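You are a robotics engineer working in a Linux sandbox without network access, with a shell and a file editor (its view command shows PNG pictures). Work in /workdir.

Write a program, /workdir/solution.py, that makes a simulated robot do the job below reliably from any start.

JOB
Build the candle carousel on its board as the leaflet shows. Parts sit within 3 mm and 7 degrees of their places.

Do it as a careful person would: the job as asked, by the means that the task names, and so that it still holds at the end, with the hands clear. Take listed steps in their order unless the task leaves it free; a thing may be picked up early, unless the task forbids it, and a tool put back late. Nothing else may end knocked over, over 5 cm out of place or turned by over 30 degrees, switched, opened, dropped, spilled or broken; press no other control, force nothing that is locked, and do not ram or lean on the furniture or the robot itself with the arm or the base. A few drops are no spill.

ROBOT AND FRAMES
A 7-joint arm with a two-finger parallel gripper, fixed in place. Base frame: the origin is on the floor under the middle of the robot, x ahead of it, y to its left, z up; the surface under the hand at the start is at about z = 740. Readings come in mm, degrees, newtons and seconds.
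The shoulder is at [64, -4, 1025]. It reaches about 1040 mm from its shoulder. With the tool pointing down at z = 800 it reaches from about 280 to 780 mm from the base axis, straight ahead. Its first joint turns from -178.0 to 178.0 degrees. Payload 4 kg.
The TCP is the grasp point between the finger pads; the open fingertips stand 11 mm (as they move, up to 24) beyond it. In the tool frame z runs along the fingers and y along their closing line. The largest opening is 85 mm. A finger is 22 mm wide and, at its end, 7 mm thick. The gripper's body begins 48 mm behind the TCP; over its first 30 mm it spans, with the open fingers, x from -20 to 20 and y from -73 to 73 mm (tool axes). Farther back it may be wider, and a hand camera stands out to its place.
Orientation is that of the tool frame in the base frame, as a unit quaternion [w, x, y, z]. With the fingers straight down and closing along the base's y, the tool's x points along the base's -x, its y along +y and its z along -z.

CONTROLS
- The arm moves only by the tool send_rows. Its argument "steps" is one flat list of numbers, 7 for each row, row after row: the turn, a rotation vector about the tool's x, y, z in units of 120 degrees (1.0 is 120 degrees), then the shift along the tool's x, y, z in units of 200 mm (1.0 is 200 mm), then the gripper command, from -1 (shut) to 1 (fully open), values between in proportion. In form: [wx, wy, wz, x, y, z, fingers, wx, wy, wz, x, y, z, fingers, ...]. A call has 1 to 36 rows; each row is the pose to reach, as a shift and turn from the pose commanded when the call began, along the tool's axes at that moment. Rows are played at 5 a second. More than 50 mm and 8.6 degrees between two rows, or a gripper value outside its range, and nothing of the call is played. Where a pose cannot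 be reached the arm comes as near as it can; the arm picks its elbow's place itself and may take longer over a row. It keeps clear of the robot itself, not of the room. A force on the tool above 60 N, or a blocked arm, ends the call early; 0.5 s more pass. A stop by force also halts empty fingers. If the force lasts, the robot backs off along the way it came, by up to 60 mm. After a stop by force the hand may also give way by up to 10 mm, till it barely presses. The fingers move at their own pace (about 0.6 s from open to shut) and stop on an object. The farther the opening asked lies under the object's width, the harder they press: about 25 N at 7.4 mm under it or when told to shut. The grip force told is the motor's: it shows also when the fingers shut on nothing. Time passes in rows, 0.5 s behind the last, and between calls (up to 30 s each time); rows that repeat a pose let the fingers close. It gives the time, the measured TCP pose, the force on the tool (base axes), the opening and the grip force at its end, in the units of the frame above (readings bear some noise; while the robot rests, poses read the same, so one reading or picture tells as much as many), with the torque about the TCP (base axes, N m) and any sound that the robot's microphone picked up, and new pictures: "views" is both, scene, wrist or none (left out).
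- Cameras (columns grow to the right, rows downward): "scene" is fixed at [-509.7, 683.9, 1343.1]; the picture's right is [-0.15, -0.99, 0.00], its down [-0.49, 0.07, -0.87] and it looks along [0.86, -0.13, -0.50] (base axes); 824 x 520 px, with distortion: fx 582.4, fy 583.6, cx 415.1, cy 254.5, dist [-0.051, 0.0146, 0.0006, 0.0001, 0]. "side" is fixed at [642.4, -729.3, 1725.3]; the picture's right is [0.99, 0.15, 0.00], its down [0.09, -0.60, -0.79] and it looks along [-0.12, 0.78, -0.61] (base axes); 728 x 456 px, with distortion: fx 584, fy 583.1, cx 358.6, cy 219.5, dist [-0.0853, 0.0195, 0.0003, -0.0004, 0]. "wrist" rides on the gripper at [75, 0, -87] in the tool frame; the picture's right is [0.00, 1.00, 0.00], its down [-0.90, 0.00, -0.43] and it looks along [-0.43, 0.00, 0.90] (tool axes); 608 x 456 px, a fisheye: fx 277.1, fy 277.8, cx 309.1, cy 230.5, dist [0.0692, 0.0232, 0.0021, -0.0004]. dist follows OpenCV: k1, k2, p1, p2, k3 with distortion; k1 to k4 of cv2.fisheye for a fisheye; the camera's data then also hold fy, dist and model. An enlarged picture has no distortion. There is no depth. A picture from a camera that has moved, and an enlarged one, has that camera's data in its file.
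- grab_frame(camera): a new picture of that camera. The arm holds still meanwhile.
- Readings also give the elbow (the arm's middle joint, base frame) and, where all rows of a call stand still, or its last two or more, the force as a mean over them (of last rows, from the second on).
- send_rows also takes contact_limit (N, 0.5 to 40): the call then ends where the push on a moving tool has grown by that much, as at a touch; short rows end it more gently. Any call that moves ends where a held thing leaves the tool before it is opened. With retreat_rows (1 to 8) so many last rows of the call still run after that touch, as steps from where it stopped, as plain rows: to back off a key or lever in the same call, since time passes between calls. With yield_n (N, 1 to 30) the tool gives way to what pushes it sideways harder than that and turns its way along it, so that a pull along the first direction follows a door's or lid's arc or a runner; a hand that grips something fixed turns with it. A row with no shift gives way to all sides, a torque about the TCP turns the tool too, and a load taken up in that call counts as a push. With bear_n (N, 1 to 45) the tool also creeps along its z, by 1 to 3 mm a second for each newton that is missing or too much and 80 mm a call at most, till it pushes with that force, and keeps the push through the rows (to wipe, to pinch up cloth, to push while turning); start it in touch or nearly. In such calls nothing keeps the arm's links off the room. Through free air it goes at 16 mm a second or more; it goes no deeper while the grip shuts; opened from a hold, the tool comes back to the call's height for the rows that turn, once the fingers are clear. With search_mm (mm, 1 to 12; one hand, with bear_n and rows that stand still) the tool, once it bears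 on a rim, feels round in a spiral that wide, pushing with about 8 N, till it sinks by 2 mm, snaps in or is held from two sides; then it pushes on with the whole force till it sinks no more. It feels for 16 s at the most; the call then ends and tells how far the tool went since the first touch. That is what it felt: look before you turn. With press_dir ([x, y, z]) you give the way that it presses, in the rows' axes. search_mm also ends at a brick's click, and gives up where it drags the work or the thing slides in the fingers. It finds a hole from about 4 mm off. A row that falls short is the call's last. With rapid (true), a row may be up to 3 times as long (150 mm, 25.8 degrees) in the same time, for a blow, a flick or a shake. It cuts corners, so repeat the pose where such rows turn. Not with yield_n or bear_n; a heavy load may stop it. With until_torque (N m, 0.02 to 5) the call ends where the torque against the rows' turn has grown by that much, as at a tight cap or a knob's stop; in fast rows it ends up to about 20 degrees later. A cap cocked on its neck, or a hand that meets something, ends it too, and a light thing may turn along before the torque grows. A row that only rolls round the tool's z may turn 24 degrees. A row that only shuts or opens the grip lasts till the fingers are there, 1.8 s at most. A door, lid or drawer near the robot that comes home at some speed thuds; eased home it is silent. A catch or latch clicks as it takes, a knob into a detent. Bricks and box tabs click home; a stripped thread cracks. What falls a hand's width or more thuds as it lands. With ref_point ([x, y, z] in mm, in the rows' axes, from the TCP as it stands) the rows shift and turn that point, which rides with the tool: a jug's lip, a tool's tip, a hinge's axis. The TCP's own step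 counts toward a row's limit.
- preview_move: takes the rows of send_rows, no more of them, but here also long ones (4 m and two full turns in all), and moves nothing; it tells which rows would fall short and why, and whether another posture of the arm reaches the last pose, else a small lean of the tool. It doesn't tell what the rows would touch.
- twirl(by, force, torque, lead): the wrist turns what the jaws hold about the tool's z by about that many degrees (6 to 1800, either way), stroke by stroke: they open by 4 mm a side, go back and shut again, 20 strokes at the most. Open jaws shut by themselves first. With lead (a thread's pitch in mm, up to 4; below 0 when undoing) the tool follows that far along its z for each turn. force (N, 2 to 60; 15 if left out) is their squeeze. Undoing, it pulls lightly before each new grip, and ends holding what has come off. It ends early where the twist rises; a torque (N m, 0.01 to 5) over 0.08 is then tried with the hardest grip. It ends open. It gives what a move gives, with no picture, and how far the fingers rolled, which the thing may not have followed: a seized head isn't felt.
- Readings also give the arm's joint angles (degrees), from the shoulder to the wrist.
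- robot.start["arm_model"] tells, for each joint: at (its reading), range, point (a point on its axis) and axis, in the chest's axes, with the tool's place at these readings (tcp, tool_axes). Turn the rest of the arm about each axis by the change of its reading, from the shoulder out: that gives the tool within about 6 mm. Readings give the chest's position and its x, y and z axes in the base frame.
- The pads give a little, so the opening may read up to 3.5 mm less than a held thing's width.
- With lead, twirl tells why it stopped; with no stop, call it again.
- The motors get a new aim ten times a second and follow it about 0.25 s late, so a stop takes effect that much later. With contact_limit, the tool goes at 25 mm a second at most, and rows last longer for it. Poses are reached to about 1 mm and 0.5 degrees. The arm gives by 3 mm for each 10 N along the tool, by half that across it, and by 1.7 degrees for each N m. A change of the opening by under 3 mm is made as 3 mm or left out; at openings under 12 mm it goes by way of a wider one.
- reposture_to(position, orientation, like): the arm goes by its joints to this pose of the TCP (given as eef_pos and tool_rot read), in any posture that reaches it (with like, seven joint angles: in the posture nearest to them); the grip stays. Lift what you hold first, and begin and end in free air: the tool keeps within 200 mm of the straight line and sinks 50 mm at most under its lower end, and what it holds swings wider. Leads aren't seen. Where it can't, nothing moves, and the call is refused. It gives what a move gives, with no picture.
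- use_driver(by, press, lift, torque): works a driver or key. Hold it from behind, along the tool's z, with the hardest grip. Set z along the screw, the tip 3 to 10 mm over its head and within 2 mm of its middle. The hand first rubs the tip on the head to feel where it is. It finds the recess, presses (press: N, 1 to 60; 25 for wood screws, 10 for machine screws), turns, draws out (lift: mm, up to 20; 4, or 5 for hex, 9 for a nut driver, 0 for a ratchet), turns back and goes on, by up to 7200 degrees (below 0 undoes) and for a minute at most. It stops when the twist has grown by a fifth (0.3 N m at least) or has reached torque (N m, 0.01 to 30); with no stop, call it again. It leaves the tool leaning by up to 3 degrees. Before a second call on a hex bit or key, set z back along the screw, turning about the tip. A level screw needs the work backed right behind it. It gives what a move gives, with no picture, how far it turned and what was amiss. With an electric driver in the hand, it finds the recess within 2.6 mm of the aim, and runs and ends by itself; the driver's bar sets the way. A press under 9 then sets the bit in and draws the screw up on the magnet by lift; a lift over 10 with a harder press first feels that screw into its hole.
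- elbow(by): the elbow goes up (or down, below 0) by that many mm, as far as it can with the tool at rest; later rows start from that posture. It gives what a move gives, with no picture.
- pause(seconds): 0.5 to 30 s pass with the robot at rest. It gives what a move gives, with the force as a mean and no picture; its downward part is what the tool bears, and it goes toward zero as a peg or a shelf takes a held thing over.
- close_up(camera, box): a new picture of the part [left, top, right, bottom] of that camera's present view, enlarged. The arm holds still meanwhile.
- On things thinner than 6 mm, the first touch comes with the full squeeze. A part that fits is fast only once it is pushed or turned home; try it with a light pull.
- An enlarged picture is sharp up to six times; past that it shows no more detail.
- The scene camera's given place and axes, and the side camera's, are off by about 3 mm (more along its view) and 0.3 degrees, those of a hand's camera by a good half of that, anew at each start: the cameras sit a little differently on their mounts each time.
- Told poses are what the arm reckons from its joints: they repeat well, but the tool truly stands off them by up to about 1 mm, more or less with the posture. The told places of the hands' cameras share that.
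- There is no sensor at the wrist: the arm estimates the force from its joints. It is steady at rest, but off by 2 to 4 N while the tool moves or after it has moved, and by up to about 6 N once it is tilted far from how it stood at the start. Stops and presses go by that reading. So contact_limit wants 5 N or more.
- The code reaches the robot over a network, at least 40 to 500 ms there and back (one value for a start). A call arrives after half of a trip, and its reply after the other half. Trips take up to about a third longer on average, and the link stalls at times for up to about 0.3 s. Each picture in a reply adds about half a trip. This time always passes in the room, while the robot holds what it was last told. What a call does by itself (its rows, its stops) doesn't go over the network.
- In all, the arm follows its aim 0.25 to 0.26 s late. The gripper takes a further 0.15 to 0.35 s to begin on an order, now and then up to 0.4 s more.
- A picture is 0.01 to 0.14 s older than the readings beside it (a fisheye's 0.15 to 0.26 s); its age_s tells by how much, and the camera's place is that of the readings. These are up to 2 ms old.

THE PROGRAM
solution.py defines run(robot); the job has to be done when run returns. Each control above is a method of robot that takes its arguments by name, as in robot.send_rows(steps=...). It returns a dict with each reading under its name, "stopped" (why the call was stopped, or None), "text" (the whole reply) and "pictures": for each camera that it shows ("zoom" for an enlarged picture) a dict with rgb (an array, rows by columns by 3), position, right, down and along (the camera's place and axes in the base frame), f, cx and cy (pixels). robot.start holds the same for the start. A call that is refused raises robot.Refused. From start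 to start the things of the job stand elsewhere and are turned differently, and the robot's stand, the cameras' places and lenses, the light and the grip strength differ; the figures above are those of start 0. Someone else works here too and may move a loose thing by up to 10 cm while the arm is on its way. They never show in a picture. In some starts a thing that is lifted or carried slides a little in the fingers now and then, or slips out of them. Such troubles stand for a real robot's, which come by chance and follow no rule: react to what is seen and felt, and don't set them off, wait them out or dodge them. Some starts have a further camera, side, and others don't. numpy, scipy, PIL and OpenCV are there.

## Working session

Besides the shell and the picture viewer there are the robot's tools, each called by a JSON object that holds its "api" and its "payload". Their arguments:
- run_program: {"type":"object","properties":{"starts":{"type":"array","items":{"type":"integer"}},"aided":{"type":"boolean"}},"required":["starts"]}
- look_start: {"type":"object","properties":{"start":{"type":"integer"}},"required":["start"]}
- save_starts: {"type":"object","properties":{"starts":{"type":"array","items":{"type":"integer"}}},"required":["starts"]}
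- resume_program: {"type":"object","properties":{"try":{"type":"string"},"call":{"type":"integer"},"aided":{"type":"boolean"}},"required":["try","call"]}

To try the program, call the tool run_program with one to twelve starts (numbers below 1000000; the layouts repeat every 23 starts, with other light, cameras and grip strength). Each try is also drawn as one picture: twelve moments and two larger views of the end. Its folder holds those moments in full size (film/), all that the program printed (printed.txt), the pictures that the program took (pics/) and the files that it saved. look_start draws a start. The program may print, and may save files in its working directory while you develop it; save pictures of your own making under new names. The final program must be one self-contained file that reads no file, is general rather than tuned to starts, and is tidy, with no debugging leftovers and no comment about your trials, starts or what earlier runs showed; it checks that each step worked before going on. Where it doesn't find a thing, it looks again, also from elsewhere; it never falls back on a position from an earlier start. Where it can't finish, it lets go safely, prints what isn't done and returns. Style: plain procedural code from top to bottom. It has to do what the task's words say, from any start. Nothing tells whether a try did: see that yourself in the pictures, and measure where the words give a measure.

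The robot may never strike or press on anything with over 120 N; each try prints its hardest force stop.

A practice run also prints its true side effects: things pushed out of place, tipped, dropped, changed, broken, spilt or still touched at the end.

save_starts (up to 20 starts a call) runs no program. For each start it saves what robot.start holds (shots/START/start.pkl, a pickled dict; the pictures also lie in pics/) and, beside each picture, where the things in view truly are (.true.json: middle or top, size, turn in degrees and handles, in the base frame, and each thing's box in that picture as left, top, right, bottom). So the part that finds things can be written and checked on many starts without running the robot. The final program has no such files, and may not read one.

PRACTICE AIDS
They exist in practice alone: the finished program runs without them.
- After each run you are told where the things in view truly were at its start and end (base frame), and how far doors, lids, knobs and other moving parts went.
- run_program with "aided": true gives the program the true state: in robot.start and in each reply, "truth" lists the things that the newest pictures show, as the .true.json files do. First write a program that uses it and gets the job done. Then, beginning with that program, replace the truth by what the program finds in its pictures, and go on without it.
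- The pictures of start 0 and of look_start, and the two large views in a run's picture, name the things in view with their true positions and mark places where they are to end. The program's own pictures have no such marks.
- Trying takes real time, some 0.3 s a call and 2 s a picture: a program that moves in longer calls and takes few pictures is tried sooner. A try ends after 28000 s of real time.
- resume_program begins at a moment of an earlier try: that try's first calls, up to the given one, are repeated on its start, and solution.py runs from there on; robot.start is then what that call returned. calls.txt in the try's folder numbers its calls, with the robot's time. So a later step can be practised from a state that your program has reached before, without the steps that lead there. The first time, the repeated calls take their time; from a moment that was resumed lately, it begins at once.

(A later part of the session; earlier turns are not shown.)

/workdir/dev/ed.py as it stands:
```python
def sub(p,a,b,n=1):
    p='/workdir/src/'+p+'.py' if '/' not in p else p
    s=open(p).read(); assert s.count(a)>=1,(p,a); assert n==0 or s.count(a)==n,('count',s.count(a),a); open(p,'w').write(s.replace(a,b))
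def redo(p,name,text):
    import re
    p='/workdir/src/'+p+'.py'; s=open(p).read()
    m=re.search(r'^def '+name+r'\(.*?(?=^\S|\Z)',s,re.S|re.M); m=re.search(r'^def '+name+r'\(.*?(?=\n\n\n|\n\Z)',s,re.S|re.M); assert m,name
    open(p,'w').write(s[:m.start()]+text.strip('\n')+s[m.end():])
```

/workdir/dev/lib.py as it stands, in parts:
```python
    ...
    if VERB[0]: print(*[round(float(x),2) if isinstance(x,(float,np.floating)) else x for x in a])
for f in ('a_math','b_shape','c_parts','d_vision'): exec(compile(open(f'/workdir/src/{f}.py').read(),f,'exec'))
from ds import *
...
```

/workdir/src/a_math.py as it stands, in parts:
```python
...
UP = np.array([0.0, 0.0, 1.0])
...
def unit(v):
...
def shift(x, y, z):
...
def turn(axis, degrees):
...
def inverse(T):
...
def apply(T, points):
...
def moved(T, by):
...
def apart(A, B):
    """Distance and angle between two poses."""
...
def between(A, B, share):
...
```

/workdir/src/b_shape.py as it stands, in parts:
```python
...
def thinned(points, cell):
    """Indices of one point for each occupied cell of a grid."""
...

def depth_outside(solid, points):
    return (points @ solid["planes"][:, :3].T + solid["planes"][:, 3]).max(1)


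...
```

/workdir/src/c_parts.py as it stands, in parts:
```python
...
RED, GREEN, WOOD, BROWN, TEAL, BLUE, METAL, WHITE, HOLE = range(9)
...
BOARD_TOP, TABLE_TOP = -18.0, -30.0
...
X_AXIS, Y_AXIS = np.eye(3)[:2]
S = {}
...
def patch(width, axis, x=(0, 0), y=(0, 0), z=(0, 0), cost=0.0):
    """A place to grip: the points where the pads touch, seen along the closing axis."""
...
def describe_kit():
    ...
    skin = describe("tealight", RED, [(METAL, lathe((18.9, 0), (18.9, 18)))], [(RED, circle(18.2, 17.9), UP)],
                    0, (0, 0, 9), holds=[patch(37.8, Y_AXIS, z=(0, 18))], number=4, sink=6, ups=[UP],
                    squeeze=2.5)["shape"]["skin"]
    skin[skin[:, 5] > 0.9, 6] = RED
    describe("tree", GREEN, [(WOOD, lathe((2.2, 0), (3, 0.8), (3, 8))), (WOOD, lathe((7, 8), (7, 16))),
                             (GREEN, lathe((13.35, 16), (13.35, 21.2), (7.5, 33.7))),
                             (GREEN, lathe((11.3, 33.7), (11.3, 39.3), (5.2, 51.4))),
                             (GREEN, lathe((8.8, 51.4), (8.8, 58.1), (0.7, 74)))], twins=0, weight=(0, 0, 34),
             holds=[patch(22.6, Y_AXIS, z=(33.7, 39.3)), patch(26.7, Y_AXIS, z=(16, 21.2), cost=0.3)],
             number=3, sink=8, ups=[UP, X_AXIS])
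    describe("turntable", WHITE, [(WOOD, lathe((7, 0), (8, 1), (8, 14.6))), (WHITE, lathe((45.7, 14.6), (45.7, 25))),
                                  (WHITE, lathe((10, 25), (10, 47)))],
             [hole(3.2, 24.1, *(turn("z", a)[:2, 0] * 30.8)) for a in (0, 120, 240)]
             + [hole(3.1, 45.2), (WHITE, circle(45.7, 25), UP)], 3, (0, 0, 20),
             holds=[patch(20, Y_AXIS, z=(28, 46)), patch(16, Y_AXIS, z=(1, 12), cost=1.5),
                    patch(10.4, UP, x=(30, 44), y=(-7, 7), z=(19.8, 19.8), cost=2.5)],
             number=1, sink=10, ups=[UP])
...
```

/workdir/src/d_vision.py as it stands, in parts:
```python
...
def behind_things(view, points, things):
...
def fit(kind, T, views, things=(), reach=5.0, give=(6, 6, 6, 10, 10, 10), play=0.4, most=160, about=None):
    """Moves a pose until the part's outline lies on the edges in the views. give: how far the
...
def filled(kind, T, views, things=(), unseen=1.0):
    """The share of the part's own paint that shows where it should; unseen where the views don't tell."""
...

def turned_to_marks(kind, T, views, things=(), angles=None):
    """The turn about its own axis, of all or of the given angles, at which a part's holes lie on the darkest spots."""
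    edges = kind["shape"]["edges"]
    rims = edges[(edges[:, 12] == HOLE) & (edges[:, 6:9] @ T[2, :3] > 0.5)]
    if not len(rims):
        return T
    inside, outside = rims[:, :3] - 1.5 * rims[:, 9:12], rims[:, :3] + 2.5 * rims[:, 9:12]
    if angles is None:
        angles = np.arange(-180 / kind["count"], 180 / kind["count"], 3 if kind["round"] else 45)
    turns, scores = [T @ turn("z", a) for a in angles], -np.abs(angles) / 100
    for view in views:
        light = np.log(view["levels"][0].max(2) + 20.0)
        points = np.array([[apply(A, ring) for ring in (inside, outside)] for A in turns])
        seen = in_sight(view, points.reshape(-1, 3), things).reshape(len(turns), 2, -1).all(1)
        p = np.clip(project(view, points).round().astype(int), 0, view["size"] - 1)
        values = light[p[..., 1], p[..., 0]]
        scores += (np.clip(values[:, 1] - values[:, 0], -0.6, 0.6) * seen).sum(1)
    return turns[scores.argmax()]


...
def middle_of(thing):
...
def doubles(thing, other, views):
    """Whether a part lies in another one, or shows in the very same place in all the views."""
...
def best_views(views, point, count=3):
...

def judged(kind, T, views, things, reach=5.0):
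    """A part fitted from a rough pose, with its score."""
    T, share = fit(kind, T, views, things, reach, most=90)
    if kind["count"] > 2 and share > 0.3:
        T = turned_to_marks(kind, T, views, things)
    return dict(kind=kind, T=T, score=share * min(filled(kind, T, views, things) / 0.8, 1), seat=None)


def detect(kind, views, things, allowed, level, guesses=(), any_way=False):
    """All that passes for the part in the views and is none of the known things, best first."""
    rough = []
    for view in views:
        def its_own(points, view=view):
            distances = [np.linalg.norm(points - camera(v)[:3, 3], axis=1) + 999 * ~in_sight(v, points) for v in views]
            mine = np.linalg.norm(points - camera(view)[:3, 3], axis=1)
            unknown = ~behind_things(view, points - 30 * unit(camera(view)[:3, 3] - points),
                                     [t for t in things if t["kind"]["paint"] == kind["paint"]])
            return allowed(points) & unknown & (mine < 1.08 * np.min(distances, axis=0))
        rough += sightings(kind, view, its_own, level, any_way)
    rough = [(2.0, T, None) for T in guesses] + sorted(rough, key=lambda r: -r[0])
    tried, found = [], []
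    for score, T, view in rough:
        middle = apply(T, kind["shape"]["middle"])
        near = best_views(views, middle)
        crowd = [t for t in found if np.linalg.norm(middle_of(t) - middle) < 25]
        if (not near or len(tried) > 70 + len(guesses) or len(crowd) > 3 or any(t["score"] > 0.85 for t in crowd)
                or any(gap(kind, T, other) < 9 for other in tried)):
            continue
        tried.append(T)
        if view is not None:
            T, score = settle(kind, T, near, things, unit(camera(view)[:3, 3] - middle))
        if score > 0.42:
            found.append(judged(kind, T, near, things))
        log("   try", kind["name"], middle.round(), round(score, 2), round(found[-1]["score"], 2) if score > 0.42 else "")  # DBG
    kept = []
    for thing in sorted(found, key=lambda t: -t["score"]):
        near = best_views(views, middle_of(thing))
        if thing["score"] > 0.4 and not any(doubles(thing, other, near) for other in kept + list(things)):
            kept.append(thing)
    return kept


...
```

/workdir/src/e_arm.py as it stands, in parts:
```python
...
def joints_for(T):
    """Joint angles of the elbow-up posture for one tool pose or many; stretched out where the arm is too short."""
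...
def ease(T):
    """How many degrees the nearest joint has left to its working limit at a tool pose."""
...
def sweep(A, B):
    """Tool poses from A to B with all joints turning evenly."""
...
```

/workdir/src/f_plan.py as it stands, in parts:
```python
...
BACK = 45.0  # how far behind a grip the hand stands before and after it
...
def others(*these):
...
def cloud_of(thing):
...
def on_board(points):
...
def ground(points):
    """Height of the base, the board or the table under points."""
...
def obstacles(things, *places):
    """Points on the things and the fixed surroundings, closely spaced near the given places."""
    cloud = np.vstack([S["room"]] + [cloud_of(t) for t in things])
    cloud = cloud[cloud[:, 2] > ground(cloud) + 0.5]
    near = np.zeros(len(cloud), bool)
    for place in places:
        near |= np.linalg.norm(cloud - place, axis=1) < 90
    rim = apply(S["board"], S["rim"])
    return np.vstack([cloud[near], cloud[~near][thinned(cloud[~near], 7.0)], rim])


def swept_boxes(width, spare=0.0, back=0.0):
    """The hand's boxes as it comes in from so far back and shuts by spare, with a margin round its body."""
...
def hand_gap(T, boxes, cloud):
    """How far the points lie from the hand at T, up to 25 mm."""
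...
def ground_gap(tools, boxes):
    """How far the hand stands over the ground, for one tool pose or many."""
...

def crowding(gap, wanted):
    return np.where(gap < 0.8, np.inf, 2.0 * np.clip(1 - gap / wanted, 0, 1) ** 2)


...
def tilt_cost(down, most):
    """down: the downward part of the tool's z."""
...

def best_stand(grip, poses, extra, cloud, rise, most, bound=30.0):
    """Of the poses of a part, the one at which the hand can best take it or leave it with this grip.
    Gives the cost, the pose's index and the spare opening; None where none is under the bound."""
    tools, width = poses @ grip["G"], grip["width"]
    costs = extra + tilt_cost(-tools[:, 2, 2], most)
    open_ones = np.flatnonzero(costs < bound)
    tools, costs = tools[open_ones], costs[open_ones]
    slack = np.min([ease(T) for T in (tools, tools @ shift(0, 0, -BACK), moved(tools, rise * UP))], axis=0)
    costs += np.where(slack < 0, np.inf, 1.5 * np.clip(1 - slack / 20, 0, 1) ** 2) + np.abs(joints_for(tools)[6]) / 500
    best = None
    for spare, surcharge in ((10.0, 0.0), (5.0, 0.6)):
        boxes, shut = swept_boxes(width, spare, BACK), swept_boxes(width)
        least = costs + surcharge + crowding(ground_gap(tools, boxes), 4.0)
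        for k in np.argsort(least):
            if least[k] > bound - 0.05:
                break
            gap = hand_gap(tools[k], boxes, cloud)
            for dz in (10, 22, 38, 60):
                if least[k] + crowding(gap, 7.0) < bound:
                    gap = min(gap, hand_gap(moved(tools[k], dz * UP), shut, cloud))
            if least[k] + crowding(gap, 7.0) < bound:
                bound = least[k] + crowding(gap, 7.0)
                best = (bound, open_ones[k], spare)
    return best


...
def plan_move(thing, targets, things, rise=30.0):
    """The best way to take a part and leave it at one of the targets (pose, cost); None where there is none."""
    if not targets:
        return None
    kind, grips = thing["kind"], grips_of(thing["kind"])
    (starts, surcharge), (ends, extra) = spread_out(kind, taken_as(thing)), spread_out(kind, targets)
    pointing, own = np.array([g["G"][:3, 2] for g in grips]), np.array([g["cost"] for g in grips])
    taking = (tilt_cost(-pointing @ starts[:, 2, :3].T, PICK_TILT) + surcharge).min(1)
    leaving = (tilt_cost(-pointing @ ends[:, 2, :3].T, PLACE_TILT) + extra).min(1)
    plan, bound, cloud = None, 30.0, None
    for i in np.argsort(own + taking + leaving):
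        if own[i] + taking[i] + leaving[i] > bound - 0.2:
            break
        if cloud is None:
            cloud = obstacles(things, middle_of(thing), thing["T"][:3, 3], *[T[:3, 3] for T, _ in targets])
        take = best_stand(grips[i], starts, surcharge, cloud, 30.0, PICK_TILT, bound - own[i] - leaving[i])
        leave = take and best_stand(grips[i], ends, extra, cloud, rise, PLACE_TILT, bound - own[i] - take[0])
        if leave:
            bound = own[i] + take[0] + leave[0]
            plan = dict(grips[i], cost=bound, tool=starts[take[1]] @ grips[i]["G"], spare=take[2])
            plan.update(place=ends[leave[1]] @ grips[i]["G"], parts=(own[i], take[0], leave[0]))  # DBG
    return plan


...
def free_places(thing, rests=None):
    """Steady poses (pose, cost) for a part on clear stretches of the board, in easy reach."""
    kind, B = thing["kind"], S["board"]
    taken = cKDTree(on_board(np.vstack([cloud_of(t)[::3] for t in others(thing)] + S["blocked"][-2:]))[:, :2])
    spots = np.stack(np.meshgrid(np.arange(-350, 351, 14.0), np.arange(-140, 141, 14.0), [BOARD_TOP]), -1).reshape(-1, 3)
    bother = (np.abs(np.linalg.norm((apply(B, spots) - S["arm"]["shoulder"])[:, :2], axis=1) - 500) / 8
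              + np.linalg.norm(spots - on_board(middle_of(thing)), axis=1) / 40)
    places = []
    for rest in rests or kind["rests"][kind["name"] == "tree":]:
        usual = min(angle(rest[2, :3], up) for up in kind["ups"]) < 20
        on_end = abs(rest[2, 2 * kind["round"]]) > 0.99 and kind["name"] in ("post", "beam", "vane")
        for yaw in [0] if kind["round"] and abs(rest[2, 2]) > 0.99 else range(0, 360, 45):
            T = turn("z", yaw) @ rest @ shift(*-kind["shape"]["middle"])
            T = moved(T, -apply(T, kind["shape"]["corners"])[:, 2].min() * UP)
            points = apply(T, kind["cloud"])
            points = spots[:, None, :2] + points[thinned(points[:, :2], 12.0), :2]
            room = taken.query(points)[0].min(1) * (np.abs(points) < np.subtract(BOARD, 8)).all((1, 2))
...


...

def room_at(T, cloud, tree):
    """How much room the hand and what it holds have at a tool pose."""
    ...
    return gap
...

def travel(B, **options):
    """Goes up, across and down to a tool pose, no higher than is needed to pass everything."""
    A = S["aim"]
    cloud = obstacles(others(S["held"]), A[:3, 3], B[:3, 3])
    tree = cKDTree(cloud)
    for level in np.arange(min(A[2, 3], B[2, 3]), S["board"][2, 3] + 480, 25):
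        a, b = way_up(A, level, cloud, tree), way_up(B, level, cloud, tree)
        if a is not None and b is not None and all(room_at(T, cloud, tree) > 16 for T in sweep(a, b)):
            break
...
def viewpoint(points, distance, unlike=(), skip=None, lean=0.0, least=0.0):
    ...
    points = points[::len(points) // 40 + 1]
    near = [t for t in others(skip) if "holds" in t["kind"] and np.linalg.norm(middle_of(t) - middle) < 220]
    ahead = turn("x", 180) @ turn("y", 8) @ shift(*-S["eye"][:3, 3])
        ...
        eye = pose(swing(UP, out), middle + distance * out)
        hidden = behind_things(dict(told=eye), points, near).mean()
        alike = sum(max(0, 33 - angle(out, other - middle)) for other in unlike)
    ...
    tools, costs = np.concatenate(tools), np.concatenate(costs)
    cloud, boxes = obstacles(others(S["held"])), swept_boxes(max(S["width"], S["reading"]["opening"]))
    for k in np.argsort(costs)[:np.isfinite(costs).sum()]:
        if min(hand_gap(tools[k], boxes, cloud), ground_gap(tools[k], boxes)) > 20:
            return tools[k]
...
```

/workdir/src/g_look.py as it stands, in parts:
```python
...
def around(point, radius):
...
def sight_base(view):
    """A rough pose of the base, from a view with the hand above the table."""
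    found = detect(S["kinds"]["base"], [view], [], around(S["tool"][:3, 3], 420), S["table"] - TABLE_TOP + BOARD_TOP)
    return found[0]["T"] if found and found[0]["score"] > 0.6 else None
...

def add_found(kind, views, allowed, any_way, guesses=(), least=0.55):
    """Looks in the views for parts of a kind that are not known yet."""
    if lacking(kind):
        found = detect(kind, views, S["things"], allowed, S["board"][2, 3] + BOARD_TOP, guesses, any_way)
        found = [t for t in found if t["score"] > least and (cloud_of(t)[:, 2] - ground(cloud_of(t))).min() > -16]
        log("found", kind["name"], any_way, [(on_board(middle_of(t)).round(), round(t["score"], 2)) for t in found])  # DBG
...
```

```bash
cd /workdir && cp -r src src_011
cat > /tmp/e.py <<'E'
exec(open('/workdir/dev/ed.py').read())
# ---- vision
redo('d_vision','judged','''
def judged(kind, T, views, things, reach=5.0):
    """A part fitted from a rough pose, with its score."""
    T, share = fit(kind, T, views, things, reach, most=90)
    if kind["count"] > 2 and share > 0.3:
        T, share = fit(kind, turned_to_marks(kind, T, views, things), views, things, 3.0, most=90)
    return dict(kind=kind, T=T, score=share * min(filled(kind, T, views, things) / 0.8, 1), seat=None, fails=0)
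''')
sub('d_vision','def detect(kind, views, things, allowed, level, guesses=(), any_way=False):\n    """All that passes for the part in the views and is none of the known things, best first."""',
 'def detect(kind, views, things, allowed, level, floor, guesses=(), any_way=False):\n    """All that passes for the part in the views and is none of the known things, best first.\n    level: about how high its support lies. floor: gives the height of the ground under points."""')
sub('d_vision','''        near = best_views(views, middle_of(thing))
        if thing["score"] > 0.4 and not any(doubles(thing, other, near) for other in kept + list(things)):''','''        near, points = best_views(views, middle_of(thing)), apply(thing["T"], kind["cloud"])
        if (thing["score"] > 0.4 and (points[:, 2] - floor(points)).min() > -14
                and not any(doubles(thing, other, near) for other in kept + list(things))):''')
sub('d_vision','any(t["score"] > 0.85 for t in crowd)','any(t["score"] > 0.9 for t in crowd)')
sub('d_vision','''def turned_to_marks(kind, T, views, things=(), angles=None):
    """The turn about its own axis, of all or of the given angles, at which a part's holes lie on the darkest spots."""''','''def turned_to_marks(kind, T, views, things=()):
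    """The turn about its own axis at which a part's holes lie on the darkest spots."""''')
sub('d_vision','''    if angles is None:
        angles = np.arange(-180 / kind["count"], 180 / kind["count"], 3 if kind["round"] else 45)''','''    angles = np.arange(-180 / kind["count"], 180 / kind["count"], 3 if kind["round"] else 45)''')
sub('b_shape','def depth_outside(solid, points):','''def mounted(shape, riders):
    """The outline of the riders (shape, pose) on a shape, and of that shape's holes, as one shape."""
    solids, edges = list(shape["solids"]), [shape["edges"][shape["edges"][:, 12] == HOLE]]
    for rider, T in riders:
        e = rider["edges"].copy()
        e[:, :3] = apply(T, e[:, :3])
        e[:, 3:12] = (e[:, 3:12].reshape(-1, 3) @ T[:3, :3].T).reshape(-1, 9)
        e[:, 13] += len(solids)
        edges.append(e)
        solids += [dict(s, planes=s["planes"] @ inverse(T)) for s in rider["solids"]]
    return dict(shape, solids=solids, edges=np.vstack(edges))


def depth_outside(solid, points):''')
sub('c_parts','''holds=[patch(22.6, Y_AXIS, z=(33.7, 39.3)), patch(26.7, Y_AXIS, z=(16, 21.2), cost=0.3)],''','''holds=[patch(22.6, Y_AXIS, z=(33.7, 39.3)), patch(26.7, Y_AXIS, z=(16, 21.2), cost=0.3),
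                    patch(17.6, Y_AXIS, z=(51.4, 58.1), cost=1.0)],''')
sub('g_look','''    found = detect(S["kinds"]["base"], [view], [], around(S["tool"][:3, 3], 420), S["table"] - TABLE_TOP + BOARD_TOP)''','''    level = S["table"] - TABLE_TOP + BOARD_TOP
    found = detect(S["kinds"]["base"], [view], [], around(S["tool"][:3, 3], 420), level, lambda points: level - 30)''')
sub('g_look','''        found = detect(kind, views, S["things"], allowed, S["board"][2, 3] + BOARD_TOP, guesses, any_way)
        found = [t for t in found if t["score"] > least and (cloud_of(t)[:, 2] - ground(cloud_of(t))).min() > -16]''','''        found = detect(kind, views, S["things"], allowed, S["board"][2, 3] + level, ground, guesses, any_way)
        found = [t for t in found if t["score"] > least]''')
sub('g_look','def add_found(kind, views, allowed, any_way, guesses=(), least=0.55):','def add_found(kind, views, allowed, any_way, guesses=(), least=0.55, level=BOARD_TOP):')

# ---- planner
sub('f_plan','def crowding(gap, wanted):','''def forearm_gap(T, cloud):
    """How far the points lie from the forearm at a tool pose, up to 25 mm."""
    arm, (q1, q2) = S["arm"], joints_for(T)[:2]
    wrist = T[:3, 3] - arm["hand"] * T[:3, 2]
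    way = arm["shoulder"] + arm["upper"] * (turn("z", q1) @ turn("y", q2))[:3, 2] - wrist
    P = cloud[cloud[:, 2] > wrist[2] - 80] - wrist
    return np.linalg.norm(P - np.outer(np.clip(P @ way / (way @ way), 0, 1), way), axis=1).min(initial=80.0) - 55


def load_of(width, kind=None, grip=None):
    """The hand's boxes at an opening, and points on the part that it holds (tool frame)."""
    points = apply(grip, kind["cloud"][::len(kind["cloud"]) // 150 + 1]) if kind else np.zeros((0, 3))
    return swept_boxes(width), points


def room_at(T, load, near):
    """How much room the hand, its load and the forearm have at a tool pose; near is a tree of obstacles."""
    boxes, points = load[0], apply(T, load[1])
    return min(hand_gap(T, boxes, near.data), ground_gap(T, boxes), forearm_gap(T, near.data),
               near.query(points, distance_upper_bound=27)[0].min(initial=27) - 2,
               (points[:, 2] - ground(points)).min(initial=25))


def way_up(T, level, load, near):
    """A pose at about that height which a straight move from T reaches with room to spare."""
    least = min(room_at(T, load, near) - 1.5, 5.0)
    outward = unit((T[:3, 3] - S["arm"]["shoulder"]) * [1, 1, 0])
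    away = unit((T[:3, 3] - S["board"][:3, 3]) * [1, 1, 0])
    asides = [out * outward for out in (0, -25, 25, -60, 60, -110)] + [60 * away, 130 * away]
    for way, aside in itertools.product((UP, UP - T[:3, 2], -T[:3, 2]), asides):
        top = moved(T, way * max(level - T[2, 3], 0) / max(way[2], 0.3) + aside)
        shares = np.linspace(1, 0, int(apart(T, top)[0] / 12) + 1, endpoint=False)[::-1]
        if ease(top) > -3 and all(room_at(between(T, top, s), load, near) > least for s in shares):
            return top
    return None


def has_way_out(T, load, near):
    """Whether the hand gets from T to above all that stands about it."""
    about = near.data[np.linalg.norm(near.data[:, :2] - T[:2, 3], axis=1) < 130]
    return way_up(T, about[:, 2].max(initial=0) + 25, load, near) is not None


def crowding(gap, wanted):''')
s=open('/workdir/src/f_plan.py').read()
a=s.index('def room_at(T, cloud, tree):'); b=s.index('def travel(B')
open('/workdir/src/f_plan.py','w').write(s[:a]+'''def present_load():
    width = max(S["width"], S["reading"]["opening"])
    return load_of(width, S["held"]["kind"], S["grip"]) if S["held"] else load_of(width)


'''+s[b:])
sub('f_plan','''    cloud = obstacles(others(S["held"]), A[:3, 3], B[:3, 3])
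    tree = cKDTree(cloud)
    for level in np.arange(min(A[2, 3], B[2, 3]), S["board"][2, 3] + 480, 25):
        a, b = way_up(A, level, cloud, tree), way_up(B, level, cloud, tree)
        if a is not None and b is not None and all(room_at(T, cloud, tree) > 16 for T in sweep(a, b)):''','''    near, load = obstacles(others(S["held"]), A[:3, 3], B[:3, 3]), present_load()
    for level in np.arange(min(A[2, 3], B[2, 3]), S["board"][2, 3] + 480, 25):
        a, b = way_up(A, level, load, near), way_up(B, level, load, near)
        if a is not None and b is not None and all(room_at(T, load, near) > 16 for T in sweep(a, b)):''')
sub('f_plan','''    """Points on the things and the fixed surroundings, closely spaced near the given places."""''','''    """A tree of points on the things and the fixed surroundings, closely spaced near the given places."""''')
sub('f_plan','return np.vstack([cloud[near], cloud[~near][thinned(cloud[~near], 7.0)], rim])','return cKDTree(np.vstack([cloud[near], cloud[~near][thinned(cloud[~near], 7.0)], rim]))')
sub('f_plan','''    cloud, boxes = obstacles(others(S["held"])), swept_boxes(max(S["width"], S["reading"]["opening"]))
    for k in np.argsort(costs)[:np.isfinite(costs).sum()]:
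        if min(hand_gap(tools[k], boxes, cloud), ground_gap(tools[k], boxes)) > 20:''','''    near, load = obstacles(others(S["held"])), present_load()
    for k in np.argsort(costs)[:np.isfinite(costs).sum()]:
        if room_at(tools[k], load, near) > 20 and has_way_out(tools[k], load, near):''')
sub('f_plan','''    near = [t for t in others(skip) if "holds" in t["kind"] and np.linalg.norm(middle_of(t) - middle) < 220]''','''    cover = [t for t in others(skip) if "holds" in t["kind"] and np.linalg.norm(middle_of(t) - middle) < 260]''')
sub('f_plan','hidden = behind_things(dict(told=eye), points, near).mean()','hidden = behind_things(dict(told=eye), points, cover).mean()')
redo('f_plan','best_stand','''
def best_stand(kind, grip, poses, extra, near, rise, most, bound=30.0):
    """Of the poses of a part, the one at which the hand can best take it or leave it with this grip.
    Gives the cost, the pose's index and the spare opening; None where none is under the bound."""
    tools, width = poses @ grip["G"], grip["width"]
    costs = extra + tilt_cost(-tools[:, 2, 2], most)
    for T in S["shunned"]:
        costs = costs + 2.0 * (np.abs(tools - T).reshape(-1, 16) @ np.tile([1, 1, 1, 0.04], 4) < 1.5)
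    open_ones = np.flatnonzero(costs < bound)
    tools, costs = tools[open_ones], costs[open_ones]
    slack = np.min([ease(T) for T in (tools, tools @ shift(0, 0, -BACK), moved(tools, rise * UP))], axis=0)
    costs += np.where(slack < 0, np.inf, 1.5 * np.clip(1 - slack / 20, 0, 1) ** 2) + np.abs(joints_for(tools)[6]) / 500
    best, load = None, load_of(width, kind, inverse(grip["G"]))
    for spare, surcharge in ((10.0, 0.0), (5.0, 0.6)):
        boxes = swept_boxes(width, spare, BACK)
        least = costs + surcharge + crowding(ground_gap(tools, boxes), 4.0)
        for k in np.argsort(least):
            if least[k] > bound - 0.05:
                break
            T = tools[k]
            gap = hand_gap(T, boxes, near.data)
            for dz in (10, 22, 35):
                if least[k] + crowding(gap, 7.0) < bound:
                    gap = min(gap, hand_gap(moved(T, dz * UP), load[0], near.data))
            cost = least[k] + crowding(gap, 7.0)
            if (cost < bound and forearm_gap(T, near.data) > 0 and has_way_out(moved(T, rise * UP), load, near)
                    and has_way_out(T @ shift(0, 0, -BACK), load_of(width + spare), near)):
                bound, best = cost, (cost, open_ones[k], spare)
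    return best
''')
sub('f_plan','plan, bound, cloud = None, 30.0, None','plan, bound, near = None, 30.0, None')
sub('f_plan','''        if cloud is None:
            cloud = obstacles(''','''        if near is None:
            near = obstacles(''')
sub('f_plan','best_stand(grips[i], starts, surcharge, cloud, 30.0','best_stand(kind, grips[i], starts, surcharge, near, 30.0')
sub('f_plan','best_stand(grips[i], ends, extra, cloud, rise','best_stand(kind, grips[i], ends, extra, near, rise')
sub('f_plan','''              + np.linalg.norm(spots - on_board(middle_of(thing)), axis=1) / 40)''','''              + np.linalg.norm(spots - on_board(middle_of(thing)), axis=1) / 40
              + np.clip(210 - np.linalg.norm(spots, axis=1), 0, None) / 3)''')
E
python /tmp/e.py
```

```text
(no output)
```

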